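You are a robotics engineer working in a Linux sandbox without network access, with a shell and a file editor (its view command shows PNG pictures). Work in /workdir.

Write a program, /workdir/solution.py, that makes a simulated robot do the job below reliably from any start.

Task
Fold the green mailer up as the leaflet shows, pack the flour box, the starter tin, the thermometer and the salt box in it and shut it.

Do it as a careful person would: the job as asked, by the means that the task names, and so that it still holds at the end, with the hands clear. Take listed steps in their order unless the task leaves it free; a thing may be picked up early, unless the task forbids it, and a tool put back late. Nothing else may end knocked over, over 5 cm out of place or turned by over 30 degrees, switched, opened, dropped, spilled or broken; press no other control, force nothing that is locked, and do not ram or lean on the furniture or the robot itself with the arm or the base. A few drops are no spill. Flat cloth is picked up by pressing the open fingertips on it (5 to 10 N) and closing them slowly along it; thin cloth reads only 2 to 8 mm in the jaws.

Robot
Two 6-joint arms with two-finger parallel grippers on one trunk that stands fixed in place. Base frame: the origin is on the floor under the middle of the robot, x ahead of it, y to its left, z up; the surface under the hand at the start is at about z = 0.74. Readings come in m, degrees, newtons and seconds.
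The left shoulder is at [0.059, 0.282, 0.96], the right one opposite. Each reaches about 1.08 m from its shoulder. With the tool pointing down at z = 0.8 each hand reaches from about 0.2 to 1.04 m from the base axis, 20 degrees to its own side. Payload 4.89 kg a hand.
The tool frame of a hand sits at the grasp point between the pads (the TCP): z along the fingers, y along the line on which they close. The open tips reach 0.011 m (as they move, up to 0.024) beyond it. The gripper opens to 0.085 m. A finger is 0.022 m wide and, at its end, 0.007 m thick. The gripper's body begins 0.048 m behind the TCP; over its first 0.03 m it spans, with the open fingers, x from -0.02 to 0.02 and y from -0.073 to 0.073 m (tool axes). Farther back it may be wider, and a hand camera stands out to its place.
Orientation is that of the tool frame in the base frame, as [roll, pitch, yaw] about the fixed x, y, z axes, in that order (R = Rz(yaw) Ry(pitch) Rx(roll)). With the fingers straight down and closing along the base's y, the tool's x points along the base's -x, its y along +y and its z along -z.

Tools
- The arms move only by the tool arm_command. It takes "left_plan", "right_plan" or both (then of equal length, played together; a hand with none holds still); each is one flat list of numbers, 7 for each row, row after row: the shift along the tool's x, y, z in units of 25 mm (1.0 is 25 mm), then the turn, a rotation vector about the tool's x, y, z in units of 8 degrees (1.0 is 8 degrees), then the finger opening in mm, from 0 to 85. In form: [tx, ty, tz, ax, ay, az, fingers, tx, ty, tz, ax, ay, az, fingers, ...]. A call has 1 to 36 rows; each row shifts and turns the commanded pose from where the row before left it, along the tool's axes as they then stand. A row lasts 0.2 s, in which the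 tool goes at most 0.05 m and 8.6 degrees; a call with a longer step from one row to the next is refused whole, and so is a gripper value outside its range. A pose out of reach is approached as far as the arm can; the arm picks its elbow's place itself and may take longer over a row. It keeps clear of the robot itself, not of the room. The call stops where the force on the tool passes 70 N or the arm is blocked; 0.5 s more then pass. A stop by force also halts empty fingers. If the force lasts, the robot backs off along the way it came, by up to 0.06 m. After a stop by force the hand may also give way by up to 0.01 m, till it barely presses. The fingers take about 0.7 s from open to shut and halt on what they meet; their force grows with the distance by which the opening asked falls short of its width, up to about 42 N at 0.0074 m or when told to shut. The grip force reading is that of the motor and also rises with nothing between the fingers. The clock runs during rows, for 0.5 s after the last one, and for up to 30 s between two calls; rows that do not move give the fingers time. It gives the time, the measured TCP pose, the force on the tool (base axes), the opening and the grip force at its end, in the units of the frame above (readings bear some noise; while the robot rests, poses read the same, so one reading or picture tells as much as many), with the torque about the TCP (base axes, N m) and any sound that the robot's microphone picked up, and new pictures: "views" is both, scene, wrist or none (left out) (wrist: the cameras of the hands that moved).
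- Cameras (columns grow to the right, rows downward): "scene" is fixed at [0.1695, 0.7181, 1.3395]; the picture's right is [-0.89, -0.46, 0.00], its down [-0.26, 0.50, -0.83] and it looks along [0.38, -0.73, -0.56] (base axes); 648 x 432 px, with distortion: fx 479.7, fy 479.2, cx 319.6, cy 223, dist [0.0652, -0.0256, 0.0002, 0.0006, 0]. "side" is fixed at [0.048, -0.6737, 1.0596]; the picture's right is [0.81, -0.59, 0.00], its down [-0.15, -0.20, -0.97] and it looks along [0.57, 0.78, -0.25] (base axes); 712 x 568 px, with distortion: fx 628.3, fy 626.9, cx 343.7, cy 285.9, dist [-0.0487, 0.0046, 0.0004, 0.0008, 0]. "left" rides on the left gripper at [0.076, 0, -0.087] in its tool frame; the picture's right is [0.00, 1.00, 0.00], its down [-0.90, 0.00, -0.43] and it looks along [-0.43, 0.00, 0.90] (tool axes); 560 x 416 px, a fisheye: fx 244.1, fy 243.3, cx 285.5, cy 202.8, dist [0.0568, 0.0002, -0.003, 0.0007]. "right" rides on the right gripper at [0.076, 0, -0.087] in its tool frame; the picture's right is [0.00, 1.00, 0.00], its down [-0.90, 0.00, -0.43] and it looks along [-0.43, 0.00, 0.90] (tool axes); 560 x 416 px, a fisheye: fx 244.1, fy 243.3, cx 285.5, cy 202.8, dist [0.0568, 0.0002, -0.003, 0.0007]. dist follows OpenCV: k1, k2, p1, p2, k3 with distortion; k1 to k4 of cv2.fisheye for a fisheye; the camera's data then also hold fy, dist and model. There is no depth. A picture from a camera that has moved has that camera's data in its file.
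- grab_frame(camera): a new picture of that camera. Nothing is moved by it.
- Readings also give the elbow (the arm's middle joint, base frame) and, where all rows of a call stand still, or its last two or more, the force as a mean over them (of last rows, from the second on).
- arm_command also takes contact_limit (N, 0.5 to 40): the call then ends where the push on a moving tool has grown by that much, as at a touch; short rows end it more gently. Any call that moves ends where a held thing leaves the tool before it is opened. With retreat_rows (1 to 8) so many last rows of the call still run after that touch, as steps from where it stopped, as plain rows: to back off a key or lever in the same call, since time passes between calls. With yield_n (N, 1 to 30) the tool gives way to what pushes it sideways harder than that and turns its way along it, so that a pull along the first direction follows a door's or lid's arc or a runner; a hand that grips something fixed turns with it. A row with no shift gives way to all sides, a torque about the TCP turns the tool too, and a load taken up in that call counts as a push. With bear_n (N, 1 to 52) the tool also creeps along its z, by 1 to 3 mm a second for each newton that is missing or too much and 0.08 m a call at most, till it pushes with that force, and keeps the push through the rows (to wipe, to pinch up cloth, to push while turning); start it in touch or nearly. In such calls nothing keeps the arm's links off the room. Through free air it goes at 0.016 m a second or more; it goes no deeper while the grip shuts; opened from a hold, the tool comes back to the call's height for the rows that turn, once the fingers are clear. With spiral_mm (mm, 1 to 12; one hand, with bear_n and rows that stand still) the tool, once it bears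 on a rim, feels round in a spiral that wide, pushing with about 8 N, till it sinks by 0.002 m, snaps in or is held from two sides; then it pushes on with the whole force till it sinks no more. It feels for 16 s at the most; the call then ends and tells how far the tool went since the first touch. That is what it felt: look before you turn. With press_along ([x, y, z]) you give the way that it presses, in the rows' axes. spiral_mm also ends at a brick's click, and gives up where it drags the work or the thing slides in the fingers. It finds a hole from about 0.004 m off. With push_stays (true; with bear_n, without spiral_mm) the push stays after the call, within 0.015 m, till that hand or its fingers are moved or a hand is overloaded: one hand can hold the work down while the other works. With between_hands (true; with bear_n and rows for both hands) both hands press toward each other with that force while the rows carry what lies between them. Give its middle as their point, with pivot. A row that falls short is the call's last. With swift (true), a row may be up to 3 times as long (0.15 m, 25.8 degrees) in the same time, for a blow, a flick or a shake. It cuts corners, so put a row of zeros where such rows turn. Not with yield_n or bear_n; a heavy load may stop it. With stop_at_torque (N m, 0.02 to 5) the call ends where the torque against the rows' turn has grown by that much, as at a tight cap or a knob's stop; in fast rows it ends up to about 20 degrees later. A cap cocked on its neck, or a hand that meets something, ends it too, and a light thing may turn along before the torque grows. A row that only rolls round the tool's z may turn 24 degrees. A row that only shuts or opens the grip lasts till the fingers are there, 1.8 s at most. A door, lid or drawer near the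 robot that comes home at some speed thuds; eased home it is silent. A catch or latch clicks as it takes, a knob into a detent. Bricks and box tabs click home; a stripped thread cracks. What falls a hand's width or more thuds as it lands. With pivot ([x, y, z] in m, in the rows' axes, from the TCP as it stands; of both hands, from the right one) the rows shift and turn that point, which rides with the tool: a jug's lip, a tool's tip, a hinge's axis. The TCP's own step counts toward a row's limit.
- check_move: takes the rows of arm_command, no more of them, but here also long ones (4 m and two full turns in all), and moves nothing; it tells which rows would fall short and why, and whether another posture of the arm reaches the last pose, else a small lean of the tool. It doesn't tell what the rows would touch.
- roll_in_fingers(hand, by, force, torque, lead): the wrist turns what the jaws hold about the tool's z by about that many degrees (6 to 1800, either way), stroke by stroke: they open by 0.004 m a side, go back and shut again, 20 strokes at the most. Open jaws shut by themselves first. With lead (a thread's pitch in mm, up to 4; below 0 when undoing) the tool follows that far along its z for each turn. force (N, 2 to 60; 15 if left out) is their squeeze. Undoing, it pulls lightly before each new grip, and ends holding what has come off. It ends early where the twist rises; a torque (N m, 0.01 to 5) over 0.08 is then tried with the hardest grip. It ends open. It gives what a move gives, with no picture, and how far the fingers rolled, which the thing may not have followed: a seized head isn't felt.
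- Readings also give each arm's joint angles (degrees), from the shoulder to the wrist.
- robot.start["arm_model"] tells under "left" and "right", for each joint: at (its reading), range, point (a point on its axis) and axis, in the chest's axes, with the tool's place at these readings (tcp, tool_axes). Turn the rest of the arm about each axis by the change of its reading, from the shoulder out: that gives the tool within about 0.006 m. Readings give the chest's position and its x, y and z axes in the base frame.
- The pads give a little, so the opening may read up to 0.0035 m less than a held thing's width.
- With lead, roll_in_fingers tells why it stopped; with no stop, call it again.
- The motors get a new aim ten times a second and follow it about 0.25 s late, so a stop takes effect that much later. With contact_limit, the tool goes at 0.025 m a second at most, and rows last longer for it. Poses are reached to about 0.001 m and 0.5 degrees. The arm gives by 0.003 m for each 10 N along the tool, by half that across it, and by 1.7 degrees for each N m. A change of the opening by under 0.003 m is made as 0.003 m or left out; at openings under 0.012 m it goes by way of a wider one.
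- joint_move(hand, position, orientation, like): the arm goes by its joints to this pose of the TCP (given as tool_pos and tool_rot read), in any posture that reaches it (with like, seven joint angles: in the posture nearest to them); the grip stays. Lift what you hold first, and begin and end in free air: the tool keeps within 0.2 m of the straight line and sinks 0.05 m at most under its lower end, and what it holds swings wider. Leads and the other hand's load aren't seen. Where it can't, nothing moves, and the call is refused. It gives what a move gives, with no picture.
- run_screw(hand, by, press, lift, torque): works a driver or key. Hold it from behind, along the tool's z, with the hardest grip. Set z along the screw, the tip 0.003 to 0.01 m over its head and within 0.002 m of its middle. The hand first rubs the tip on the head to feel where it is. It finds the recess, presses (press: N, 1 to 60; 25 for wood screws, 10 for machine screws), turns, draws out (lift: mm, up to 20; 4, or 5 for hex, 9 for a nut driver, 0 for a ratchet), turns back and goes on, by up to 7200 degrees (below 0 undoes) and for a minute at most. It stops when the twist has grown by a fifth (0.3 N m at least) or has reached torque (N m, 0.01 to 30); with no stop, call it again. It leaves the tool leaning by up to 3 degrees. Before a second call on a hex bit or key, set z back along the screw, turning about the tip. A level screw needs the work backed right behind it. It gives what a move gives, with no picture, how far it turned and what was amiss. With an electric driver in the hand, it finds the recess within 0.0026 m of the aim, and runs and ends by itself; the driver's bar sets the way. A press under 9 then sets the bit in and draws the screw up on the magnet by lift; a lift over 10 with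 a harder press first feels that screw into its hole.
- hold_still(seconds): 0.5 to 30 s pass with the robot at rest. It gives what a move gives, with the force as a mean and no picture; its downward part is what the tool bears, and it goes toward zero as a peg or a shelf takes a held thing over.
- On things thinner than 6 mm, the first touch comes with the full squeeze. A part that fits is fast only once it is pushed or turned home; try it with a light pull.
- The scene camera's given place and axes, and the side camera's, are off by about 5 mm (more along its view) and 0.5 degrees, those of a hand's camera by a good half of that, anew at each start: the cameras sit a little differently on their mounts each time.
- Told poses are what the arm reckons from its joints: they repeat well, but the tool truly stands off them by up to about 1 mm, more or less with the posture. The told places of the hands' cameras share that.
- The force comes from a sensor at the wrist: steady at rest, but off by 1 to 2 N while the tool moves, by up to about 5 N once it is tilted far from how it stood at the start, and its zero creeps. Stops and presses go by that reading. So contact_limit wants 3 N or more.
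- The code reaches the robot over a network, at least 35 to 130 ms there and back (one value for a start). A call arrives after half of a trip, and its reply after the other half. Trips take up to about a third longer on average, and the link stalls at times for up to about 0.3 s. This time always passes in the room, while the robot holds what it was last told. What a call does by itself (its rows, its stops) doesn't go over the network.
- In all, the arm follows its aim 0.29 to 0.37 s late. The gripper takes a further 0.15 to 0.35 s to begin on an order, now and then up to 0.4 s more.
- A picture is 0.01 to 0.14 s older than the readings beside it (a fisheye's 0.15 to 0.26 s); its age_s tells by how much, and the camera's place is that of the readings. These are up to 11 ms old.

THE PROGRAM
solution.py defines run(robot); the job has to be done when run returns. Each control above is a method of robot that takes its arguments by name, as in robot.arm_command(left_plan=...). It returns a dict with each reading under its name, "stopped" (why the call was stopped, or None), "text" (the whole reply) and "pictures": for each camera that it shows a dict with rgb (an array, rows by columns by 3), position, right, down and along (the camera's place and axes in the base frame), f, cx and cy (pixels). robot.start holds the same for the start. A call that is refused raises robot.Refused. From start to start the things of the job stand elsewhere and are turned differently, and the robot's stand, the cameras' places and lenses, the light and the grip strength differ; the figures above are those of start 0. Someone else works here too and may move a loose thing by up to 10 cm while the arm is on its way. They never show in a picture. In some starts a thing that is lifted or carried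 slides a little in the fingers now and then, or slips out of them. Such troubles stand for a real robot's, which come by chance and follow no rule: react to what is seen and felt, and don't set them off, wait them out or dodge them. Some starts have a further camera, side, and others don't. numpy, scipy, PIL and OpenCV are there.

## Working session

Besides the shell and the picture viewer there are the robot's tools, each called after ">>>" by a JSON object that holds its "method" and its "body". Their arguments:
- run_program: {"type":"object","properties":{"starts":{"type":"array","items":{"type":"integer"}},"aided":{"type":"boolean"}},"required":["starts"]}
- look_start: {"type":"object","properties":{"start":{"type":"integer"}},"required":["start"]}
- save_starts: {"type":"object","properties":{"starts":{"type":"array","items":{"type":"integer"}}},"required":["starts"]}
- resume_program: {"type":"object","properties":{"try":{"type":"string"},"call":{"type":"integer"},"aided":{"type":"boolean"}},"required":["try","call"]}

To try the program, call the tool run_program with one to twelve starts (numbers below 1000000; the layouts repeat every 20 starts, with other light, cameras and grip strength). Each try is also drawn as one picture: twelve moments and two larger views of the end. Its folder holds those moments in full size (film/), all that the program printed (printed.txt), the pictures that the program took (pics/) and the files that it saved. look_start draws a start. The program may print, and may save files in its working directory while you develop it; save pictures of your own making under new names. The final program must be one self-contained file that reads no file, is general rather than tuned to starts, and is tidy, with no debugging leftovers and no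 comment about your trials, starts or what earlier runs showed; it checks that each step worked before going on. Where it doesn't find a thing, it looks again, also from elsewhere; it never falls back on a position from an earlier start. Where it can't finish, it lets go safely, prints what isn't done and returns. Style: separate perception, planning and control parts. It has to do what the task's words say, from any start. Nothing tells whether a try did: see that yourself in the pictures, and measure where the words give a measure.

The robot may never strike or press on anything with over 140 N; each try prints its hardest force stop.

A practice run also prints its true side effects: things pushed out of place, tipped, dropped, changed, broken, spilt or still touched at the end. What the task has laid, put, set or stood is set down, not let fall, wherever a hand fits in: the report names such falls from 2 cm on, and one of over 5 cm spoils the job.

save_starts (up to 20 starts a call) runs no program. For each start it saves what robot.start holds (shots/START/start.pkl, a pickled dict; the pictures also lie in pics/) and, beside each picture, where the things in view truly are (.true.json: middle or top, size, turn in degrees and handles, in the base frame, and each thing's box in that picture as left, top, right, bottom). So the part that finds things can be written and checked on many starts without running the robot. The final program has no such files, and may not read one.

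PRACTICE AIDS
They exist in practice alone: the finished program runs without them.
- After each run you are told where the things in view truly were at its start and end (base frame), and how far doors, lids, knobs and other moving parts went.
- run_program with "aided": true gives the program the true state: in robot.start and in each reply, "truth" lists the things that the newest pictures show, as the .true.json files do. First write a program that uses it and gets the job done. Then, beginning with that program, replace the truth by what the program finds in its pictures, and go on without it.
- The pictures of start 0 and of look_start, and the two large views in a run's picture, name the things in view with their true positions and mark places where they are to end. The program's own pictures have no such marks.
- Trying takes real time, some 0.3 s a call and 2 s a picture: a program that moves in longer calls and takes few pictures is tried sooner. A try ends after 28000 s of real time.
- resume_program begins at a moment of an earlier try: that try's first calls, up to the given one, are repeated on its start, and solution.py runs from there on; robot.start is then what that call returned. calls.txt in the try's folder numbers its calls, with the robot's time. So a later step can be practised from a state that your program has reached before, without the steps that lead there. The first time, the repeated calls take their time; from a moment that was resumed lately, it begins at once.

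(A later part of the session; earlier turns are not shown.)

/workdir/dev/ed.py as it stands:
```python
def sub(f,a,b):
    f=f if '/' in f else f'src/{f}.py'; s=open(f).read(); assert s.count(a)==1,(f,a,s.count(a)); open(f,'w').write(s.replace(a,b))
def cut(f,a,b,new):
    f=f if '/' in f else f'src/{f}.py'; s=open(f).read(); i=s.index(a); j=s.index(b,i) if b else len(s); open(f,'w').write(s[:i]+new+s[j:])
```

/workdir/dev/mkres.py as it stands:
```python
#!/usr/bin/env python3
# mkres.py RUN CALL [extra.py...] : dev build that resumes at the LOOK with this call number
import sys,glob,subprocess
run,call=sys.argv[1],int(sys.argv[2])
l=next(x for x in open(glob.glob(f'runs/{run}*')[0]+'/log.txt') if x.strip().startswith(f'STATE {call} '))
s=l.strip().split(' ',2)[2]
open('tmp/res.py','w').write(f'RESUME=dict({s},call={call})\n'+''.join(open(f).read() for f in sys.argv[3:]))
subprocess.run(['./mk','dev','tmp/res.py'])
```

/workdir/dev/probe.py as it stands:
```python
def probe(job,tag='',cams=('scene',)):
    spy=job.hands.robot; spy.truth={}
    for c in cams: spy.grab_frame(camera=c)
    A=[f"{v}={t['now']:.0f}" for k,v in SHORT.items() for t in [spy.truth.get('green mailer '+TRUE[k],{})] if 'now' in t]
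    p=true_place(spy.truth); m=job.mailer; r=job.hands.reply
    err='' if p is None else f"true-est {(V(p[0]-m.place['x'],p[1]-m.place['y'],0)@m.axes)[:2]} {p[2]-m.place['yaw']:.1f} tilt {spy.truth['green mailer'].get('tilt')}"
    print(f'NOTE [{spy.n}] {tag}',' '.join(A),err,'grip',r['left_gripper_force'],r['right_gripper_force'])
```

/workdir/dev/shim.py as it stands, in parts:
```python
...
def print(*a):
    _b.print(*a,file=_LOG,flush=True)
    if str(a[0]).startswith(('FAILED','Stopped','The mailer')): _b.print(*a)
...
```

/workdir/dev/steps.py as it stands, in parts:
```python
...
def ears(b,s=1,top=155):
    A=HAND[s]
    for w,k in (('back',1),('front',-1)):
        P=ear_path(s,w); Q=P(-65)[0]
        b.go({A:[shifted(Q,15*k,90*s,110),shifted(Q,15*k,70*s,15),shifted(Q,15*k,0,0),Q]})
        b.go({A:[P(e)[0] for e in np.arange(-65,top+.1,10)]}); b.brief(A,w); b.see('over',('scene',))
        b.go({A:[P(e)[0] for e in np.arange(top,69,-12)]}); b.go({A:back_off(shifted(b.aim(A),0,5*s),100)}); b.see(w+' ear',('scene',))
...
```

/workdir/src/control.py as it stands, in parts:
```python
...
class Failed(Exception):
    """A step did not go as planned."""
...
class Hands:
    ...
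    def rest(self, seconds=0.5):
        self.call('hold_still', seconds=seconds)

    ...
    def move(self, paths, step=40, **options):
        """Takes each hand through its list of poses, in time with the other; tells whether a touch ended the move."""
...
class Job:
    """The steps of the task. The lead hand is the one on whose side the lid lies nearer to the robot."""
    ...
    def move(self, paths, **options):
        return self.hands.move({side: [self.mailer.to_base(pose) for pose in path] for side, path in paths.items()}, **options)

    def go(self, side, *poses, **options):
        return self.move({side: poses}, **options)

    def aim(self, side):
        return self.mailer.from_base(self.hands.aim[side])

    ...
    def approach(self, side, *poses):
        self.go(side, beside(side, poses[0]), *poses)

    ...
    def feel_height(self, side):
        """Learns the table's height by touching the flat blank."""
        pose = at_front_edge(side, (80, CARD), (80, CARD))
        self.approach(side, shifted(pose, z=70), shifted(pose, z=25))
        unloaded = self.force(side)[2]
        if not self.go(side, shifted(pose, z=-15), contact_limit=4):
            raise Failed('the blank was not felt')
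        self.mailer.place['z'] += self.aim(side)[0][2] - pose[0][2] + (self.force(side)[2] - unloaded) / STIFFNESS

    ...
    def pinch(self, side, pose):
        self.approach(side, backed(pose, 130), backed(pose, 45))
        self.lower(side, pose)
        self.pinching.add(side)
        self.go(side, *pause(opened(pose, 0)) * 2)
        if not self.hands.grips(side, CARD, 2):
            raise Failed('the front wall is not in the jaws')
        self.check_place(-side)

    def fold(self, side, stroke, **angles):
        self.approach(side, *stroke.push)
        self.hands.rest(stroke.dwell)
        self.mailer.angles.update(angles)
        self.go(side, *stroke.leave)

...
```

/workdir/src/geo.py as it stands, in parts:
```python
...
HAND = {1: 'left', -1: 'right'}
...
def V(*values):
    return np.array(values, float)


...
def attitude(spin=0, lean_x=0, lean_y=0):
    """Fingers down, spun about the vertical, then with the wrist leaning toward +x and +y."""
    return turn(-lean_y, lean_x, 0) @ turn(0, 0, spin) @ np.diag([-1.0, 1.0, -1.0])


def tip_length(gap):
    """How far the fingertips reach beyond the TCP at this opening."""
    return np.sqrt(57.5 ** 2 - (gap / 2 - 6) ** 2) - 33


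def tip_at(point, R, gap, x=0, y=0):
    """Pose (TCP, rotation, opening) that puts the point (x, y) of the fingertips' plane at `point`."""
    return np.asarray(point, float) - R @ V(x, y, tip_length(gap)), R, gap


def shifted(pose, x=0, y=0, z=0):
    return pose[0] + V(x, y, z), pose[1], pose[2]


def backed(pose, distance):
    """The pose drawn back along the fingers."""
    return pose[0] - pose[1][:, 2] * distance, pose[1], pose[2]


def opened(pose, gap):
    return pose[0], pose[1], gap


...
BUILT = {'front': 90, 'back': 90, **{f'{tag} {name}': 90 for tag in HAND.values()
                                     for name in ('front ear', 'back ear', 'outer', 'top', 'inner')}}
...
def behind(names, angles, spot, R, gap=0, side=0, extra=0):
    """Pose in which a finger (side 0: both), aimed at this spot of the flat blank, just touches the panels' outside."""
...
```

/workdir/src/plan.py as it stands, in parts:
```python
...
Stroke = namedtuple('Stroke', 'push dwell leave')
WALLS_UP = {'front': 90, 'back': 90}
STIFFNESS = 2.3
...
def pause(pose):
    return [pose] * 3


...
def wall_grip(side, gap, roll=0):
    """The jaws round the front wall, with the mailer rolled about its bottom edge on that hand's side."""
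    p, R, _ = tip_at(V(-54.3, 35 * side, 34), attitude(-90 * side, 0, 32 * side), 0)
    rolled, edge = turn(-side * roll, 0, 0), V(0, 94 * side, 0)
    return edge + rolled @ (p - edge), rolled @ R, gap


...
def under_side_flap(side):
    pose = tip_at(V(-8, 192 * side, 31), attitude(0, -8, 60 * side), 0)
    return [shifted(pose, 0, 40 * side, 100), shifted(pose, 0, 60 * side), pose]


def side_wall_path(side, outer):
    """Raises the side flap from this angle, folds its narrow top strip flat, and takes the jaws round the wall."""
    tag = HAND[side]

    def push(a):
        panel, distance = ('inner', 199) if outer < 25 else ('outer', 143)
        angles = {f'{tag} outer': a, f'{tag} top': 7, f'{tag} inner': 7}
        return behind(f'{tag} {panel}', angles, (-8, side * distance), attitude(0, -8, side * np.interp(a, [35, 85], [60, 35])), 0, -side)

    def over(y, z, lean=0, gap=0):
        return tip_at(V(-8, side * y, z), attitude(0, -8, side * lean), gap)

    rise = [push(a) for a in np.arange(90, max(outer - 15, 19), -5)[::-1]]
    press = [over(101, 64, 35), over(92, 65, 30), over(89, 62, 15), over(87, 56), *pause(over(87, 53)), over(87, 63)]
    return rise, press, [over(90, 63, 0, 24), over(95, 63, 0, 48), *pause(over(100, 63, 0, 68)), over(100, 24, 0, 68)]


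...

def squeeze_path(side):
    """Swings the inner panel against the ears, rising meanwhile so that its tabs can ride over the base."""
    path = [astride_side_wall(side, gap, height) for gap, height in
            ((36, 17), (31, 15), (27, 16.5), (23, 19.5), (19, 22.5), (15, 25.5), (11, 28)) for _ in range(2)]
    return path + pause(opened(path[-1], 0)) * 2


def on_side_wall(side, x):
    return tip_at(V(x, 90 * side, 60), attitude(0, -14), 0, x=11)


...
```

```bash
cd /workdir && ./nt 047
```

```text
LOOK [184] t419 q [0.78] at 600.8 -12.4 0.0 err [-0.2 2.6] 0.0 | F=91 B=91 lfe=80 lbe=80/84 rfe=80 rbe=80/84 ro=10 ri=0/17
[195] rise lo=1 ro=77 rt=10 ri=32 true-est [ 2. -1.3] 0.2 tilt 0 grip 26.8 25.4 | r [ -10.6 -105. 124.7] F[-1.2 -0.9 0.6] g0.0
[197] press 0 lo=1 ro=88 rt=4 ri=20 true-est [ 2. -1.3] 0.2 tilt 0 grip 27.1 25.5 | r [ -10.7 -116.1 84.4] F[-1.2 -1.1 1.5] g0.0
[199] press 1 lo=1 ro=90 rt=11 ri=20 true-est [2.3 1.4] 0.8 tilt 0 grip 27.6 25.9 | r [ -10.2 -107.5 85.4] F[ 0.5 -8.5 -1.6] g0.0
[201] press 2 lo=1 ro=91 rt=18 ri=20 true-est [2. 2.4] 0.9 tilt 0 grip 26.8 25.6 | r [ -10.1 -100.1 87.7] F[ 0.8 -13.9 4.2] g0.0
[203] press 3 lo=1 ro=91 rt=44 ri=20 true-est [2. 2.4] 0.9 tilt 0 grip 27.2 25.4 | r [-10.3 -91.3 87.2] F[ 1.2 -14.7 14.5] g0.0
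[205] press 4 lo=1 ro=91 rt=55 ri=20 true-est [2. 2.4] 0.9 tilt 0 grip 26.6 25.9 | r [-10.4 -90.8 86.7] F[ 0.3 -13.8 20.5] g0.0
[207] press 7 lo=1 ro=91 rt=48 ri=20 true-est [2.3 2.1] 0.7 tilt 0 grip 27.4 25.6 | r [-10.5 -91.3 87.7] F[ 2. -10.7 1.2] g0.0
[209] wide lo=1 ro=90 rt=43 ri=27 true-est [ 2.3 -1.1] 0.7 tilt 0 grip 26.8 0.1 | r [ -10.6 -100.8 80.8] F[ 0.4 -1.5 1.3] g70.5
[211] down lo=1 ro=88 rt=80 ri=72 true-est [ 1.5 -4.9] -0.2 tilt 0 grip 27.5 5.7 | r [-10.4 -98.1 43.4] F[0.9 7. 5.2] g73.5
[213] 31 lo=1 ro=89 rt=84 ri=81 true-est [ 2. -2.] 0.2 tilt 0 grip 27.2 13.6 | r [-11.8 -81.4 45.5] F[-1.4 -0.8 3.1] g40.1
[215] gap 27 lo=1 ro=89 rt=84 ri=82 true-est [ 2. -2.] 0.2 tilt 0 grip 26.6 20.8 | r [-11.7 -81.7 45.6] F[-2.4 3.7 11.1] g40.1
[217] gap 19 lo=1 ro=89 rt=83 ri=83 true-est [ 2.3 -1.5] 0.3 tilt 0 grip 26.8 3.7 | r [-11.6 -88.1 51.4] F[-0.8 -1.7 6.2] g18.8
[218] stopped in row 4 (right hand): the held thing left the tool; the comma
[220] gap 11 lo=1 ro=90 rt=69 ri=109 true-est [ 1.5 -1.1] 0.9 tilt 0 grip 27.4 1.5 | l [-53.7 48.5 55.6] F[0.6 3.7 2.8] g2.9 r [-11.2 -90.7 52.1] F[-0.9 -3.6 -0.4] g10.8
[222] shut lo=1 ro=90 rt=69 ri=111 true-est [ 1.5 -0.6] 0.9 tilt 0 grip 27.8 31.8 | r [-11.4 -90.7 52.1] F[-1.3 -5.4 -0.6] g9.7
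[223] ['heard: click, click']
[224] down lo=1 ro=90 rt=80 ri=100 true-est [ 1.5 -0.6] 0.9 tilt 0 grip 27.2 31.7 | r [-11.5 -90.6 50. ] F[-7.3 -8.7 35.4] g9.7
[227] free lo=1 ro=90 rt=79 ri=100 true-est [ 0.5 -2.5] 0.1 tilt 0 grip 27.0 22.6 | r [ -2.1 -90.2 106.2] F[-1.2 -0.5 -0.5] g0.0
[230] end lo=1 ro=90 rt=93 ri=86 true-est [ 0.3 -2.6] -0.0 tilt 0 grip 27.3 22.6 | r [ -2.3 -89.7 92. ] F[-0.4 -0.2 -1.5] g0.0
```

```bash
cd /workdir && ./lg 047 208 220 | sed 's/  */ /g' | grep -v NOTE; ls runs/047_start9/pics | grep scene.png | tr '\n' ' '; python3 dev/sheet.py 047 3 420 'scene#-10,-9,-8,-7,-6,-5:220,170,400,330'
```

```text
[208] r [ -10.6 -100.8 80.8] F[ 0.4 -1.5 1.3] g70.5
[210] r [-10.4 -98.1 43.4] F[0.9 7. 5.2] g73.5
[212] r [-11.8 -81.4 45.5] F[-1.4 -0.8 3.1] g40.1
[214] r [-11.7 -81.7 45.6] F[-2.4 3.7 11.1] g40.1
[216] r [-11.6 -88.1 51.4] F[-0.8 -1.7 6.2] g18.8
[218] stopped in row 4 (right hand): the held thing left the tool; the comma
[218] r [-12. -91.5 52.2] F[-0.7 -1.5 -0.7] g10.4
[219] l [-53.7 48.5 55.6] F[0.6 3.7 2.8] g2.9 r [-11.2 -90.7 52.1] F[-0.9 -3.6 -0.4] g10.8
233_scene.png 235_scene.png 237_scene.png 239_scene.png 241_scene.png 243_scene.png 245_scene.png 247_scene.png 249_scene.png 251_scene.png 253_scene.png 255_scene.png 258_scene.png 260_scene.png 262_scene.png 265_scene.png 268_scene.png 
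```

View /workdir/tmp/a.png

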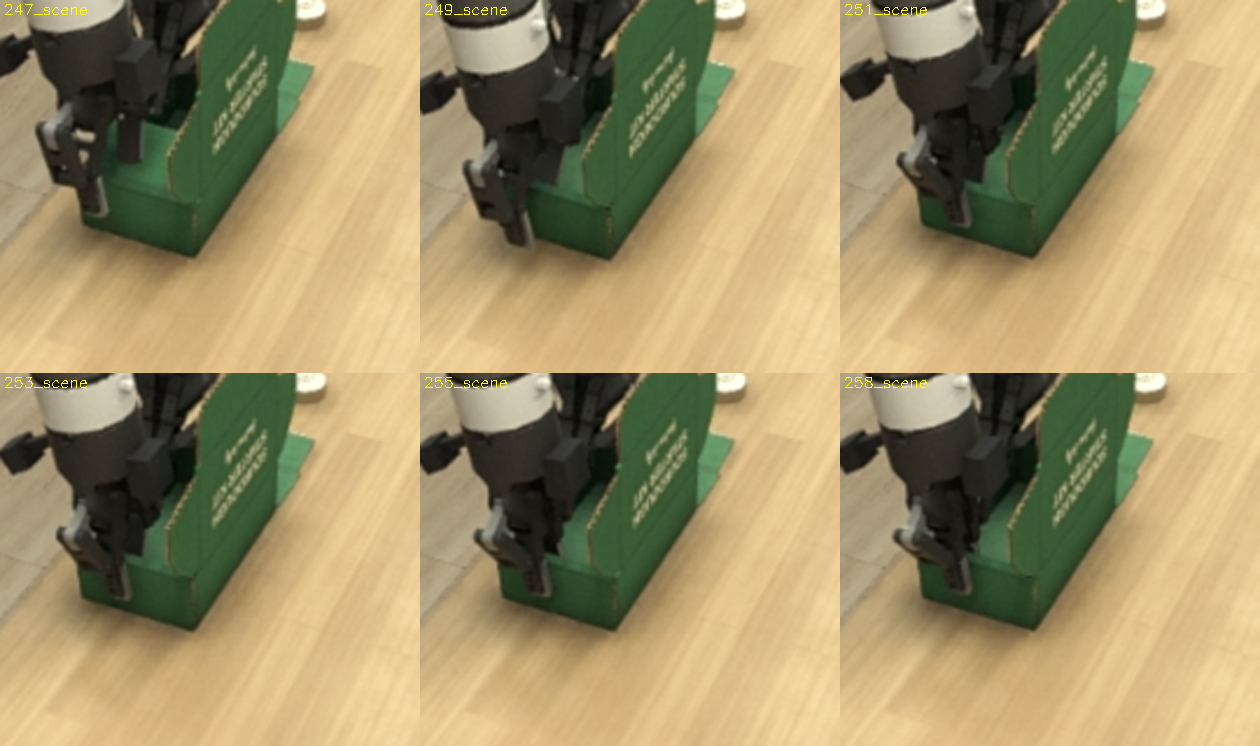

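```bash
cd /workdir && python3 dev/mkres.py 044_start9 208 dev/probe.py dev/x1.py
```

```text
(no output)
```

>>> {"method": "resume_program", "body": {"try": "044_start9", "call": 208, "aided": true}}

```text
start 9: the program ran to its end; ended at 545 s after 46 calls; force stops 0; side effects: starter kit front is still touched; starter kit right side is still touched; starter kit right roll is still touched; starter kit right inner is still touched; picture: runs/048_start9/film.png
truly, at the start (base frame, m): green mailer middle [0.635, 0.044, 0.741], turned -107.0 degrees; flour box middle [0.861, 0.242, 0.748], turned -133.0 degrees; green mailer inside top [0.639, 0.043, 0.743], turned -107.0 degrees; starter tin middle [0.601, 0.293, 0.749], turned -132.0 degrees; thermometer middle [0.574, -0.353, 0.748], turned -30.0 degrees; salt box middle [0.753, -0.315, 0.748], turned -24.0 degrees; green mailer left front ear middle [0.59, 0.177, 0.741], turned to -0.0 degrees (shut 90.0, open 0.0); green mailer front wall middle [0.556, 0.068, 0.741], turned to 0.0 degrees (shut 90.0, open 0.0); green mailer left outer wall middle [0.671, 0.161, 0.741], turned to -0.0 degrees (shut 90.0, open 0.0); green mailer right inner wall middle [0.579, -0.134, 0.741], turned to 0.0 degrees (shut 90.0, open 0.0); green mailer left wall top middle [0.681, 0.192, 0.741], turned to 0.0 degrees (shut 90.0, open 0.0); green mailer left inner wall middle [0.69, 0.222, 0.741], turned to 0.0 degrees (shut 90.0, open 0.0); green mailer right wall top middle [0.589, -0.104, 0.741], turned to 0.0 degrees (shut 90.0, open 0.0); letter s block middle [0.587, -0.47, 0.753], turned -82.0 degrees; letter h block middle [0.652, -0.475, 0.753], turned -87.0 degrees; green mailer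 right outer wall middle [0.598, -0.073, 0.741], turned to -0.0 degrees (shut 90.0, open 0.0)
truly, at the end (base frame, m): green mailer middle [0.61, -0.02, 0.768], turned -88.0 degrees; flour box middle [0.861, 0.242, 0.748], turned -133.0 degrees; green mailer inside top [0.614, -0.02, 0.77], turned -88.0 degrees; starter tin middle [0.601, 0.293, 0.749], turned -132.0 degrees; thermometer middle [0.574, -0.353, 0.748], turned -30.0 degrees; salt box middle [0.753, -0.315, 0.748], turned -24.0 degrees; green mailer right front ear middle [0.583, -0.103, 0.815], turned to 88.4 degrees (shut 90.0, open 0.0); green mailer right outer wall middle [0.613, -0.119, 0.819], turned to 58.4 degrees (shut 90.0, open 0.0); green mailer right inner wall middle [0.609, -0.102, 0.855], turned to 107.3 degrees (shut 90.0, open 0.0); green mailer right wall top middle [0.611, -0.129, 0.85], turned to -3.4 degrees (shut 90.0, open 0.0); green mailer right back ear middle [0.643, -0.1, 0.82], turned to 86.4 degrees (shut 90.0, open 0.0); green mailer front wall middle [0.556, -0.016, 0.793], turned to 92.4 degrees (shut 90.0, open 0.0); green mailer left front ear middle [0.576, 0.073, 0.769], turned to 86.7 degrees (shut 90.0, open 0.0); green mailer left back ear middle [0.636, 0.078, 0.774], turned to 84.1 degrees (shut 90.0, open 0.0); green mailer right lid wing middle [0.662, -0.09, 0.905], turned to 1.1 degrees (shut 90.0, open 0.0); green mailer left outer wall middle [0.606, 0.099, 0.745], turned to 14.6 degrees (shut 90.0, open 0.0)
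truly, parts that move: green mailer left front ear turns from 90 (shut) to 0 (open) degrees: -0 at the start, -0 to 87.1 on the way, 86.7 at the end; green mailer front wall turns from 90 (shut) to 0 (open) degrees: 0 at the start, 0 to 92.5 on the way, 92.4 at the end; green mailer left outer wall turns from 90 (shut) to 0 (open) degrees: -0 at the start, -0 to 19.2 on the way, 14.6 at the end; green mailer right inner wall turns from 90 (shut) to 0 (open) degrees: 0 at the start, 0 to 124.4 on the way, 107.3 at the end; green mailer left wall top turns from 90 (shut) to 0 (open) degrees: 0 at the start, 0 to 0.8 on the way, 0.7 at the end; green mailer left inner wall turns from 90 (shut) to 0 (open) degrees: 0 at the start, 0 to 0.5 on the way, 0.5 at the end; green mailer right wall top turns from 90 (shut) to 0 (open) degrees: 0 at the start, -5.4 to 89.4 on the way, -3.4 at the end; green mailer right outer wall turns from 90 (shut) to 0 (open) degrees: -0 at the start, -0 to 90.5 on the way, 58.4 at the end
```

```bash
cd /workdir && ./nt 048
```

```text
LOOK [212] t487 q [0.8] at 603.2 -14.0 -0.0 err [-0.2 -0. ] -0.2 | F=92 B=90 lfe=80 lbe=80/84 rfe=90 rbe=90/86 ro=52/49 rt=24/31 ri=70/73
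[220] rise lo=1 ro=87 rt=31 ri=73 true-est [2.9 0.2] 0.7 tilt 0 grip 26.6 25.3 | r [ -10.5 -116.8 68.2] F[-0.2 -0.6 -0.4] g0.0
[222] press 0 lo=1 ro=85 rt=31 ri=73 true-est [2.9 0.2] 0.7 tilt 0 grip 26.9 25.1 | r [ -10.8 -115.2 83.7] F[ 0.1 -1.1 -0.6] g0.0
[224] press 1 lo=1 ro=90 rt=32 ri=73 true-est [2.9 0.2] 0.7 tilt 0 grip 27.5 25.9 | r [ -10.9 -105. 86.1] F[ 0.7 -1.6 1.1] g0.0
[226] press 2 lo=1 ro=90 rt=48 ri=73 true-est [2.9 0.7] 0.8 tilt 0 grip 26.9 25.7 | r [-10.9 -96.8 88. ] F[-0.4 -5.4 5.8] g0.0
[228] press 3 lo=1 ro=90 rt=84 ri=72 true-est [2.9 0.7] 0.8 tilt 0 grip 27.3 22.1 | r [-10.9 -88.4 86.2] F[-2.9 -5.8 14.8] g0.0
[230] press 4 lo=1 ro=90 rt=89 ri=72 true-est [2.9 0.7] 0.8 tilt 0 grip 26.7 21.8 | r [-10.9 -88.3 85.7] F[-2.9 -6.1 19.9] g0.0
[232] press 7 lo=1 ro=90 rt=64 ri=72 true-est [2.9 0.7] 0.8 tilt 0 grip 27.4 22.6 | r [-11.1 -87.3 87.9] F[ 0. -2.4 3.3] g0.0
[234] wide lo=1 ro=52 rt=47 ri=70 true-est [ 2.9 -0.1] 0.4 tilt 0 grip 27.4 0.0 | r [ -9.9 -101.1 79.8] F[ 0.1 0. -0.3] g68.8
[236] down lo=1 ro=51 rt=47 ri=70 true-est [ 2.9 -0.1] 0.4 tilt 0 grip 26.8 0.0 | r [ -10.3 -100.8 41.1] F[ 0.1 -0.5 -0.1] g68.8
[238] 31 lo=1 ro=74 rt=5 ri=108 true-est [2.6 0.3] 0.2 tilt 0 grip 26.6 30.1 | r [-10.3 -81.7 45.1] F[ 1.8 -3.1 2.2] g60.8
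[240] gap 27 lo=1 ro=74 rt=-3 ri=122 true-est [ 1.9 -0.3] 0.8 tilt 0 grip 27.1 28.1 | r [-10.7 -83.2 40. ] F[1.5 1.3 0.1] g59.7
[242] gap 19 lo=2 ro=72 rt=-4 ri=121 true-est [ 2.9 -3. ] 0.8 tilt 2 grip 27.2 28.1 | r [-10.8 -85.9 45.6] F[ 0.8 4.5 -1.2] g59.3
[244] gap 11 lo=3 ro=70 rt=-4 ri=121 true-est [ 2.9 -5. ] 0.8 tilt 3 grip 27.2 26.8 | r [-10.8 -88.6 50.6] F[ 0.7 6.6 -5. ] g60.0
[246] shut lo=3 ro=70 rt=-4 ri=121 true-est [ 2.9 -5. ] 0.8 tilt 3 grip 27.1 26.4 | r [-10.8 -88.8 50.8] F[ 0.4 6.8 -4.3] g60.4
[248] down lo=1 ro=65 rt=-2 ri=118 true-est [2.1 0.7] 0.9 tilt 0 grip 27.1 18.8 | r [-10.5 -91.6 33.9] F[ 1.6 -3. 1.3] g60.4
[251] free lo=19 ro=55 rt=-5 ri=107 true-est [ 8.4 -9.3] 1.9 tilt 19 grip 27.3 19.7 | r [ -5.4 -89.6 103.9] F[-7. 0.1 -5.6] g60.4
[254] end lo=15 ro=58 rt=-3 ri=107 true-est [ 7.4 -6.5] 2.2 tilt 15 grip 27.7 18.9 | r [ -5.2 -90. 89.1] F[-7.5 0.5 -6.8] g60.8
```

```bash
cd /workdir && python3 - <<'E'
exec(open('dev/ed.py').read())
cut('plan','def side_wall_path','def squeeze_path','''def side_wall_stroke(side, outer):
    """Raises the side flap from this angle, and presses the narrow strip at the top of its outer panel flat."""
    tag = HAND[side]

    def push(a):
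        panel, distance = ('inner', 199) if outer < 25 else ('outer', 143)
        angles = {f'{tag} outer': a, f'{tag} top': 7, f'{tag} inner': 7}
        R = attitude(0, -8, side * np.interp(a, [35, 85], [60, 35]))
        return behind(f'{tag} {panel}', angles, (-8, side * distance), R, 0, -side)

    def over(y, z, lean):
        return tip_at(V(-8, side * y, z), attitude(0, -8, side * lean), 0)

    rise = [push(a) for a in np.arange(90, max(outer - 15, 19), -5)[::-1]]
    press = [over(*spot) for spot in ((101, 64, 35), (97, 65, 33), (92, 65, 30), (89, 62, 15), (87, 57, 5), (87, 53, 0))]
    return Stroke([*rise, *pause(press[0]), *press], 2, [over(88, 64, 0), over(105, 68, 20), over(165, 60, 35)])


def astride_side_wall(side, gap, height, lean=0):
    """The tip of one finger just outside the side wall at this height, and the other finger over or inside the wall."""
    tip = V(-8, side * np.interp(gap, [10, 18], [95.5, 96.5]), height)
    return tip_at(tip, attitude(0, -8, side * lean), gap, y=side * gap / 2)


def curl_path(side):
    """Stands the creased side wall up again and bends its inner panel down over the ears."""
    path = [astride_side_wall(side, 42, height, lean) for height, lean in ((46, 35), (46, 35), (40, 20), (22, 0))]
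    return [*pause(shifted(path[0], y=85 * side)), *path]


''')
E
cat > dev/x1.py <<'E'
def roll_side_wall(self, side):
    tag = HAND[side]
    outer = self.mailer.angles[f'{tag} outer']
    stroke = side_wall_stroke(side, outer)
    self.pinch(-side, wall_grip(-side, 44))
    if outer<25:
        *way_in, under = under_side_flap(side)
        self.approach(side, way_in[0])
        self.move({-side: [wall_grip(-side, 0, roll) for roll in (5, 10, 14)], side: way_in})
        self.go(side, under)
        self.go(-side, *(wall_grip(-side, 0, roll) for roll in (10, 5, 0)))
    else:
        self.approach(side, *pause(backed(stroke.push[0], 60)))
    self.go(side, *stroke.push); self.hands.rest(stroke.dwell); probe(self,'pressed')
    C=curl_path(side)
    self.go(side, *stroke.leave, *C[:3]); probe(self,'left')
    self.go(side,*C[3:5],step=10); probe(self,'stood')
    self.go(side,C[5],step=5); probe(self,'20')
    self.go(side,C[6],step=5); probe(self,'down')
    P=squeeze_path(side)
    for i in range(0,12,4):
        self.go(side,*P[i:i+4]); probe(self,f'gap {P[i+3][2]}')
    self.go(side,*P[12:]); probe(self,'shut')
    shut = self.aim(side)
    self.go(side, shifted(shut, z=-18), step=2); probe(self,f'down')
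    self.go(side, shifted(shut, z=-10), *pause(opened(shifted(shut, z=-10), 30)))
    self.go(side, backed(opened(shut, 30), 60), *pause(shifted(on_side_wall(side, -7), z=20)) * 2); probe(self,'free')
    top = on_side_wall(side, -7)
    self.go(side, shifted(top, z=6))
    self.go(side, shifted(top, z=-16), *pause(shifted(top, z=-16)), shifted(top, z=6), step=2); probe(self,'end')
    self.mailer.angles.update({name: 90 for name in BUILT if name.startswith(tag)})
Job.roll_side_wall=roll_side_wall
def _stop(self): raise SystemExit
Job.fill=_stop
_run2=run
def run(robot):
    try: _run2(robot)
    except SystemExit: pass
E
python3 dev/mkres.py 044_start9 208 dev/probe.py dev/x1.py
python3 - <<'E'
exec(open('src/geo.py').read()+open('src/see.py').read()+open('src/plan.py').read())
np.set_printoptions(precision=1,suppress=True)
for s in (1,-1):
    p,R,g=astride_side_wall(s,42,46,35)
    print(s,[p+R@V(0,k*21,tip_length(42)) for k in (1,-1)], astride_side_wall(s,42,22)[0])
E
```

```text
1 [array([-8. , 96.5, 46. ]), array([-9.7, 62.1, 70. ])] [-11.1  75.5  44.3]
-1 [array([ -9.7, -62.1,  70. ]), array([ -8. , -96.5,  46. ])] [-11.1 -75.5  44.3]
```

>>> {"method": "resume_program", "body": {"try": "044_start9", "call": 208, "aided": true}}

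```text
start 9: the program ran to its end; ended at 682 s after 128 calls; force stops 0; side effects: none; picture: runs/049_start9/film.png
truly, at the start (base frame, m): green mailer middle [0.635, 0.044, 0.741], turned -107.0 degrees; flour box middle [0.861, 0.242, 0.748], turned -133.0 degrees; green mailer inside top [0.639, 0.043, 0.743], turned -107.0 degrees; starter tin middle [0.601, 0.293, 0.749], turned -132.0 degrees; thermometer middle [0.574, -0.353, 0.748], turned -30.0 degrees; salt box middle [0.753, -0.315, 0.748], turned -24.0 degrees; green mailer left front ear middle [0.59, 0.177, 0.741], turned to -0.0 degrees (shut 90.0, open 0.0); green mailer front wall middle [0.556, 0.068, 0.741], turned to 0.0 degrees (shut 90.0, open 0.0); green mailer left outer wall middle [0.671, 0.161, 0.741], turned to -0.0 degrees (shut 90.0, open 0.0); green mailer right inner wall middle [0.579, -0.134, 0.741], turned to 0.0 degrees (shut 90.0, open 0.0); green mailer left wall top middle [0.681, 0.192, 0.741], turned to 0.0 degrees (shut 90.0, open 0.0); green mailer left inner wall middle [0.69, 0.222, 0.741], turned to 0.0 degrees (shut 90.0, open 0.0); green mailer right wall top middle [0.589, -0.104, 0.741], turned to 0.0 degrees (shut 90.0, open 0.0); letter s block middle [0.587, -0.47, 0.753], turned -82.0 degrees; letter h block middle [0.652, -0.475, 0.753], turned -87.0 degrees; green mailer right outer wall middle [0.598, -0.073, 0.741], turned to -0.0 degrees (shut 90.0, open 0.0)
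truly, at the end (base frame, m): green mailer middle [0.606, -0.012, 0.741], turned -90.0 degrees; flour box middle [0.861, 0.242, 0.748], turned -133.0 degrees; green mailer inside top [0.61, -0.012, 0.743], turned -90.0 degrees; starter tin middle [0.601, 0.293, 0.749], turned -132.0 degrees; thermometer middle [0.574, -0.353, 0.748], turned -30.0 degrees; salt box middle [0.753, -0.315, 0.748], turned -24.0 degrees; green mailer right lid wing middle [0.66, -0.115, 0.853], turned to 1.0 degrees (shut 90.0, open 0.0); green mailer left lid wing middle [0.661, 0.091, 0.853], turned to 0.0 degrees (shut 90.0, open 0.0); green mailer tuck flap middle [0.66, -0.012, 0.93], turned to 0.9 degrees (shut 90.0, open 0.0); green mailer right wall top middle [0.605, -0.102, 0.8], turned to 88.3 degrees (shut 90.0, open 0.0); green mailer left wall top middle [0.606, 0.078, 0.799], turned to 92.2 degrees (shut 90.0, open 0.0); green mailer left outer wall middle [0.606, 0.082, 0.771], turned to 89.5 degrees (shut 90.0, open 0.0); green mailer right outer wall middle [0.605, -0.105, 0.771], turned to 89.5 degrees (shut 90.0, open 0.0); green mailer right back ear middle [0.636, -0.102, 0.769], turned to 89.5 degrees (shut 90.0, open 0.0); green mailer left back ear middle [0.636, 0.078, 0.769], turned to 89.5 degrees (shut 90.0, open 0.0); green mailer right inner wall middle [0.605, -0.098, 0.771], turned to 91.0 degrees (shut 90.0, open 0.0)
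truly, parts that move: green mailer left front ear turns from 90 (shut) to 0 (open) degrees: -0 at the start, -0 to 90.3 on the way, 89.5 at the end; green mailer front wall turns from 90 (shut) to 0 (open) degrees: 0 at the start, 0 to 90.4 on the way, 89.9 at the end; green mailer left outer wall turns from 90 (shut) to 0 (open) degrees: -0 at the start, -0 to 90.5 on the way, 89.5 at the end; green mailer right inner wall turns from 90 (shut) to 0 (open) degrees: 0 at the start, 0 to 114.8 on the way, 91 at the end; green mailer left wall top turns from 90 (shut) to 0 (open) degrees: 0 at the start, 0 to 99.6 on the way, 92.2 at the end; green mailer left inner wall turns from 90 (shut) to 0 (open) degrees: 0 at the start, 0 to 109.4 on the way, 87.1 at the end; green mailer right wall top turns from 90 (shut) to 0 (open) degrees: 0 at the start, 0 to 89.4 on the way, 88.3 at the end; green mailer right outer wall turns from 90 (shut) to 0 (open) degrees: -0 at the start, -0 to 90.5 on the way, 89.5 at the end
```

```bash
cd /workdir && ./nt 049
```

```text
LOOK [212] t487 q [0.8] at 603.2 -14.1 -0.1 err [-0.2 -0.1] -0.2 | F=92 B=90 lfe=80 lbe=80/84 rfe=90 rbe=90/86 ro=52/49 rt=23/31 ri=71/73
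[221] pressed lo=1 ro=90 rt=89 ri=72 true-est [2.9 0.8] 0.8 tilt 0 grip 26.7 21.6 | r [-10.6 -88.3 85.6] F[-1.9 -7.5 18.4] g0.0
[223] left lo=1 ro=51 rt=50 ri=68 true-est [ 2.7 -0.1] 0.3 tilt 0 grip 27.4 0.1 | r [ -11.9 -177.7 75.9] F[-0.8 0.3 -0.5] g42.4
[225] stood lo=1 ro=84 rt=49 ri=68 true-est [2.7 0.4] 0.3 tilt 0 grip 27.2 1.0 | r [-11.8 -93.4 76.4] F[-1. -0.7 -0.2] g42.8
[227] 20 lo=1 ro=84 rt=49 ri=68 true-est [2.4 0.4] 0.3 tilt 0 grip 27.2 1.1 | r [-11.9 -85.9 68.1] F[-0.9 -1.3 -1. ] g42.8
[229] down ro=86 rt=54 ri=89 true-est [2.8 0.6] 0.2 tilt 0 grip 27.2 0.7 | r [-10.8 -76.7 44.6] F[ 0.3 -1. -0.2] g42.8
[231] gap 31 lo=1 ro=88 rt=60 ri=96 true-est [ 2.2 -0.3] 0.3 tilt 0 grip 27.3 0.3 | r [-11.3 -82. 39.2] F[ 0.2 0.1 -1. ] g31.2
[233] gap 23 lo=1 ro=89 rt=60 ri=104 true-est [ 2.2 -0.3] 0.3 tilt 0 grip 27.3 0.3 | r [-11.7 -86.3 43.1] F[-0.5 0.7 -0.5] g23.6
[235] gap 15 lo=1 ro=90 rt=63 ri=110 true-est [ 2.2 -0.3] 0.3 tilt 0 grip 27.4 0.7 | r [-11.5 -89.3 49. ] F[ 0.6 0.9 -1.4] g15.2
[237] shut lo=1 ro=90 rt=65 ri=115 true-est [ 2.2 -0.8] 0.2 tilt 0 grip 27.0 31.9 | r [-11.9 -90.9 51.9] F[-0.5 1.2 -1.4] g9.1
[239] down lo=1 ro=90 rt=76 ri=104 true-est [ 2.2 -0.3] 0.3 tilt 0 grip 26.6 31.5 | r [-11.4 -90.4 49.7] F[-9.5 -1.8 33.7] g9.7
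[242] free lo=1 ro=90 rt=76 ri=103 true-est [2.2 0.2] 0.2 tilt 0 grip 27.2 24.1 | r [ -2.7 -90.9 106.3] F[-1.3 -0.8 -0.5] g0.0
[244] ['heard: click, click']
[245] end lo=1 ro=90 rt=89 ri=91 true-est [2.7 0.2] 0.2 tilt 0 grip 26.7 23.6 | r [ -2.6 -90.8 92.2] F[-0.1 -1.1 -0.6] g0.0
LOOK [252] t550 q [0.73] at 605.6 -12.8 -0.0 err [0.3 1.3] -0.3 | F=91/90 B=89 lfe=80/81 lbe=80/84 rfe=90/90 rbe=90/90 ro=90/90 rt=90/89 ri=90/91
[264] pressed lo=90 lt=54 li=2 rt=89 ri=91 true-est [-0.4 -5.5] -1.1 tilt 0 grip 25.7 26.9 | l [-11.4 88.7 86.7] F[ 0.7 8.6 19.2] g0.0
[266] left lo=49 lt=28 li=1 ro=90 rt=89 ri=91 true-est [-1.5 -1.9] 0.1 tilt 0 grip 0.0 26.6 | l [-12.6 177.1 76.4] F[-0.6 0.1 0.8] g42.0
[268] stood lo=90 lt=58 li=7 ro=90 rt=89 ri=91 true-est [-0.8 -2.9] -0.1 tilt 0 grip 0.7 27.1 | l [-13. 92.9 77.6] F[0.4 3.1 2.5] g44.1
[270] 20 lo=90 lt=94 li=8 ro=90 rt=89 ri=91 true-est [-0.8 -2.2] -0.1 tilt 0 grip 1.3 27.0 | l [-13.1 84.3 69.9] F[0.2 1.5 3.8] g44.5
[272] down lo=90 lt=100 li=52 ro=90 rt=89 ri=91 true-est [-1.5 -1.2] 0.0 tilt 0 grip 3.1 27.3 | l [-12.7 74.9 47. ] F[ 0.8 -0.9 4.7] g46.0
[274] gap 31 lo=89 lt=98 li=62 ro=90 rt=89 ri=91 true-est [-1.5 -0.4] 0.0 tilt 0 grip 19.0 27.3 | l [-12.8 77.6 44.4] F[-1.7 -9.3 11.1] g44.5
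[276] gap 23 lo=89 lt=98 li=62 ro=90 rt=88 ri=91 true-est [-1.5 2.2] 0.4 tilt 0 grip 15.8 27.1 | l [-14. 80.4 46.5] F[ -0.6 -12.4 5.9] g43.1
[278] gap 15 lo=89 lt=98 li=62 ro=90 rt=88 ri=91 true-est [-1.3 2.4] 0.2 tilt 0 grip 23.8 26.7 | l [-14.8 83.7 56.6] F[ -6. -12.4 13.5] g35.2
[279] stopped in row 6 (left hand): the held thing left the tool; the comman
[281] shut lo=89 lt=87 li=78 ro=90 rt=88 ri=91 true-est [-0.5 0.6] 0.0 tilt 0 grip 31.6 27.6 | l [-11.9 88. 58. ] F[-1.8 -2.6 13.6] g16.7 r [-54.8 -47.6 54.2] F[-1.5 -0.6 -1.8] g3.2
[283] down lo=89 lt=86 li=79 ro=90 rt=88 ri=91 true-est [-0.5 0.8] 0.0 tilt 0 grip 31.7 27.1 | l [-11.3 87.3 55. ] F[-8.2 0.2 46.8] g17.7
[286] free lt=57 li=44 ro=90 rt=88 ri=91 true-est [-0.3 1.2] 0.2 tilt 0 grip 22.5 27.0 | l [ -2.2 88.9 105.1] F[ 0.1 -0.5 -0.3] g0.0
[289] end lo=50 lt=63 li=52 rt=88 ri=91 true-est [-0.5 0.5] 0.0 tilt 0 grip 22.9 27.4 | l [-2.5 89.3 91. ] F[ 0.7 -0.8 0. ] g0.0
LOOK [296] t619 q [0.78] at 604.9 -10.9 -0.1 err [-0.4 1. ] -0.2 | F=93/90 B=89 lfe=90/86 lbe=90/86 lo=52/50 lt=38/57 li=64/44 rfe=90/90 rbe=90/90 ro=90/90 rt=90/88 ri=90/91
[305] pressed lo=89 lt=98 li=44 rt=88 ri=91 true-est [ 1.2 -1.4] 0.0 tilt 0 grip 22.1 26.8 | l [-10.9 86.4 85.1] F[-1.1 1.3 17.8] g0.0
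[307] left lo=52 lt=57 li=44 ro=90 rt=88 ri=91 true-est [ 0.9 -1.1] -0.1 tilt 0 grip 0.1 26.8 | l [-11.7 177.2 75.6] F[-0.3 0.5 0.2] g42.0
[309] stood lo=84 lt=57 li=44 ro=90 rt=88 ri=91 true-est [ 0.9 -1.3] -0.1 tilt 0 grip 0.1 27.2 | l [-11.9 92.5 75.7] F[-0.4 1.7 0.2] g42.0
[311] 20 lo=83 lt=66 li=48 ro=90 rt=88 ri=91 true-est [ 0.9 -1.3] -0.1 tilt 0 grip 0.8 27.2 | l [-11.5 85.2 68.2] F[-0.4 1.1 0.4] g42.0
[313] down lo=87 lt=79 li=65 ro=90 rt=88 ri=91 true-est [ 0.9 -1.1] -0.1 tilt 0 grip 0.3 27.2 | l [-11. 75.8 43.8] F[ 0.5 -0.3 0.9] g42.0
[315] gap 31 lo=88 lt=85 li=73 ro=90 rt=88 ri=91 true-est [ 1.1 -0.8] 0.1 tilt 0 grip 0.4 27.2 | l [-11.5 80.7 37.6] F[ 0.5 -1.2 0.1] g30.8
[317] gap 23 lo=89 lt=88 li=77 ro=90 rt=88 ri=91 true-est [ 0.9 -0. ] 0.2 tilt 0 grip 1.2 27.1 | l [-11.9 85. 42.1] F[ 0.3 -2.9 -1. ] g23.6
[319] gap 15 lo=89 lt=78 li=91 ro=90 rt=88 ri=91 true-est [0.9 1.5] 0.3 tilt 1 grip 6.9 27.7 | l [-11.6 87.6 47.7] F[ 0.1 -5.1 -3. ] g17.3
[321] shut lo=90 lt=71 li=109 ro=90 rt=88 ri=91 true-est [0.9 0.5] 0.3 tilt 1 grip 18.4 27.2 | l [-12. 89.9 50. ] F[ 0.7 -2.6 -3.7] g9.7
[322] ['heard: click, click']
[323] down lo=90 lt=80 li=100 ro=90 rt=88 ri=91 true-est [ 0.1 -0.3] 0.0 tilt 0 grip 19.3 27.3 | l [-11.6 89.4 43.2] F[-3.9 -1.2 21.9] g9.7
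[326] free lo=90 lt=81 li=99 ro=90 rt=88 ri=91 true-est [ 0.4 -0.8] -0.1 tilt 0 grip 25.8 27.4 | l [ -3. 90.2 105.2] F[ 0.3 -0.2 -0.3] g0.0
[329] end lo=90 lt=92 li=87 rt=88 ri=91 true-est [ 1.2 -1.4] 0.0 tilt 0 grip 25.9 26.8 | l [-3.2 90.5 90.8] F[ 0.6 -0.6 -0.4] g0.0
LOOK [336] t682 q [0.68] at 604.9 -11.4 -0.5 err [-0.9 0.6] -0.3 | F=92/90 B=89 lfe=90/90 lbe=90/90 lo=90/90 lt=90/92 li=90/87 rfe=90/90 rbe=90/90 ro=90/90 rt=90/88 ri=90/91
```

```bash
cd /workdir && python3 - <<'E'
exec(open('dev/ed.py').read())
cut('plan','def side_wall_stroke','def squeeze_path','''def astride_side_wall(side, gap, height, lean=0):
    """The tip of one finger just outside the side wall at this height, and the other finger over or inside the wall."""
    tip = V(-8, side * np.interp(gap, [10, 18], [95.5, 96.5]), height)
    return tip_at(tip, attitude(0, -8, side * lean), gap, y=side * gap / 2)


def side_wall_path(side):
    """Raises the flat side flap and rolls its inner panel over the ears."""
    tag = HAND[side]

    def push(a, b, c, distance, lean, gap):
        angles = {f'{tag} outer': a, f'{tag} top': b, f'{tag} inner': c}
        return behind(f'{tag} inner', angles, (-8, side * (158.7 + distance)), attitude(0, -8, side * lean), gap, -side)

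    rise = [push(a, 7, 7, 40, np.interp(a, [35, 85], [60, 0]), np.interp(a, [60, 85], [0, 42])) for a in range(20, 91, 5)]
    roll = [push(91, b, 12, np.interp(b, [20, 78], [42, 36]), 0, 42) for b in range(14, 79, 8)]
    return rise + pause(rise[-1]) + roll + [astride_side_wall(side, 42, 58)]


def top_strip_stroke(side, outer):
    """Raises a side wall that has sprung open, and presses the narrow strip at its top flat."""
    name = f'{HAND[side]} outer'

    def over(y, z, lean):
        return tip_at(V(-8, side * y, z), attitude(0, -8, side * lean), 0)

    rise = [behind(name, {name: a}, (-8, side * 143), attitude(0, -8, side * np.interp(a, [35, 85], [60, 35])), 0, -side)
            for a in np.arange(90, max(outer - 15, 19), -5)[::-1]]
    press = [over(*spot) for spot in (*[(101, 64, 35)] * 3, (97, 65, 33), (92, 65, 30), (89, 62, 15), (87, 57, 5), (87, 53, 0))]
    return Stroke([*pause(backed(rise[0], 60)), *rise, *press], 2, [over(88, 64, 0), over(105, 68, 20), over(165, 60, 35)])


def sprung_wall_path(side):
    """Stands a side wall that has sprung open up again with one finger, while the other goes over it."""
    end = astride_side_wall(side, 42, 46, 35)
    return [*pause(shifted(end, y=85 * side)), shifted(end, y=40 * side), *pause(end), astride_side_wall(side, 42, 40, 20)]


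''')
cut('plan','WALLS_UP = ','STIFFNESS','')
cut('control','    def roll_side_wall','        self.pinching.add(side)\n        for _ in range(3):','''    def get_under_side_flap(self, side):
        """Tips the mailer by its front wall for as long as the other hand takes to get under the flap."""
        *way_in, under = under_side_flap(side)
        self.approach(side, way_in[0])
        self.move({-side: [wall_grip(-side, 0, roll) for roll in (5, 10, 14)], side: way_in})
        blocked = self.go(side, under, step=3, contact_limit=4)
        if blocked:
            self.go(side, way_in[-1])
        self.go(-side, *(wall_grip(-side, 0, roll) for roll in (10, 5, 0)))
        if blocked:
            raise Failed('the side flap did not come up')

    def roll_side_wall(self, side):
        outer = self.mailer.angles[f'{HAND[side]} outer']
        self.pinch(-side, wall_grip(-side, 44))
        if outer < 25:
            self.get_under_side_flap(side)
            self.go(side, *side_wall_path(side))
        else:
            self.fold(side, top_strip_stroke(side, outer))
            self.go(side, *sprung_wall_path(side))
        self.go(side, astride_side_wall(side, 42, 22), step=5)
        self.latch_side_wall(side)

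    def latch_side_wall(self, side):
        """Squeezes the rolled wall flat, hooks its tabs in their slots and presses on its top till they click."""
        self.hands.clicks = 0
''')
sub('control',"if name.startswith(tag)})","if name.startswith(HAND[side])})")
E
sed -n '/def get_under_side_flap/,/def fold_wing/p' src/control.py; grep -n WALLS_UP src/*.py; ./lg 044_start4 336 368 | sed 's/  */ /g'
```

```text
    def get_under_side_flap(self, side):
        """Tips the mailer by its front wall for as long as the other hand takes to get under the flap."""
        *way_in, under = under_side_flap(side)
        self.approach(side, way_in[0])
        self.move({-side: [wall_grip(-side, 0, roll) for roll in (5, 10, 14)], side: way_in})
        blocked = self.go(side, under, step=3, contact_limit=4)
        if blocked:
            self.go(side, way_in[-1])
        self.go(-side, *(wall_grip(-side, 0, roll) for roll in (10, 5, 0)))
        if blocked:
            raise Failed('the side flap did not come up')

    def roll_side_wall(self, side):
        outer = self.mailer.angles[f'{HAND[side]} outer']
        self.pinch(-side, wall_grip(-side, 44))
        if outer < 25:
            self.get_under_side_flap(side)
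            self.go(side, *side_wall_path(side))
        else:
            self.fold(side, top_strip_stroke(side, outer))
            self.go(side, *sprung_wall_path(side))
        self.go(side, astride_side_wall(side, 42, 22), step=5)
        self.latch_side_wall(side)

    def latch_side_wall(self, side):
        """Squeezes the rolled wall flat, hooks its tabs in their slots and presses on its top till they click."""
        self.hands.clicks = 0
        self.pinching.add(side)
        for _ in range(3):
            self.go(side, *squeeze_path(side))
            if self.hands.grips(side, 10, 3):
                break
        else:
            raise Failed('the side wall does not fold flat')
        shut = self.aim(side)
        self.go(side, shifted(shut, z=-18), step=2)
        self.go(side, shifted(shut, z=-10), *pause(opened(shifted(shut, z=-10), 30)))
        self.pinching.remove(side)
        self.mailer.angles.update({name: 90 for name in BUILT if name.startswith(HAND[side])})
        self.go(side, backed(opened(shut, 30), 60), *pause(shifted(on_side_wall(side, -7), z=20)) * 2)
        for x in (-7, -28, 14):
            top = on_side_wall(side, x)
            self.go(side, shifted(top, z=6))
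            self.go(side, shifted(top, z=-16), *pause(shifted(top, z=-16)), shifted(top, z=6), step=2)
            if self.hands.clicks >= 2:
                return

    def fold_wing(self, side):
[336] r [ -16.8 -106.7 85.6] F[ 1. 0.8 -0.2] g42.8
[337] r [ -15.7 -106.5 78.2] F[-1.8 0.3 30.3] g46.0
[340] l [-96.7 7.6 94.8] F[-0.1 -0.2 1.1] g30.0
[341] l [-99.1 8. 118. ] F[ 0.8 -1. 0.1] g30.0
[342] l [-103.5 8. 166.4] F[0.3 0.2 0.7] g30.0
[343] l [-71. 8.1 95.9] F[-2.4 0. 0.9] g30.0
[344] l [-69.9 7.8 141.7] F[-0.5 0.3 -0.2] g30.0
[345] stopped in row 3 (right hand): the held thing left the tool; the comma
[345] l [-29.1 7.8 107.3] F[-0.9 0.5 1.6] g30.0
[346] l [-29.5 7.8 106.6] F[-1.1 0.2 1.7] g30.0
[347] l [-29.6 8.1 82.7] F[-1.1 -0.4 1.3] g30.0
[349] l [-29.6 8.3 95.2] F[-0.5 -0.1 0.4] g30.0
[350] l [-35.4 7.8 130.3] F[ 0.8 -0.4 0.1] g30.0
[351] r [ -17.5 -107. 61.6] F[ 0.5 0.9 -0.4] g43.2
[352] r [ -17.3 -131.3 129.8] F[ 1. 0.8 -0.3] g42.8
[353] l [ 28.9 213.9 250.2] F[-0.7 0.8 -0.8] g20.0 r [ 29.6 -213.8 249.9] F[-0.8 -0.1 0.3] g20.0
[357] l [-60.6 214. 249.7] F[-0.2 -0.1 -0.6] g20.0 r [ 29.6 -214.1 250.1] F[0.1 0.1 0.6] g20.0
LOOK [360] t741 q [0.82, 0.82] at 646.0 13.7 -15.5 err [-0.4 0.4] 0.4 | F=90/90 B=90 L=48/50 T=62/62 lfe=90/90 lbe=90 lo=90/90 lt=90/91 li=90 lw=107/101 rfe=90/90 rbe=90/90 ro=90/90 rt=90/90 ri=90/89
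DO [360] shut_lid
[361] r [ -18. -106.3 109.3] F[1.2 1.4 0.2] g42.8
[362] r [ -17.3 -106.2 84.5] F[1.2 1.3 0.2] g42.8
[363] r [ -16.4 -105.8 78. ] F[-2.2 0.7 31.3] g46.0
[366] l [-84.6 7.8 58. ] F[-0.8 -0. 1.2] g30.0
[367] l [-104.3 7.6 140.1] F[ 0.4 -0.5 0.4] g30.0
[368] l [-104.1 7.1 165.8] F[ 0.5 -1. 0.1] g30.0
```

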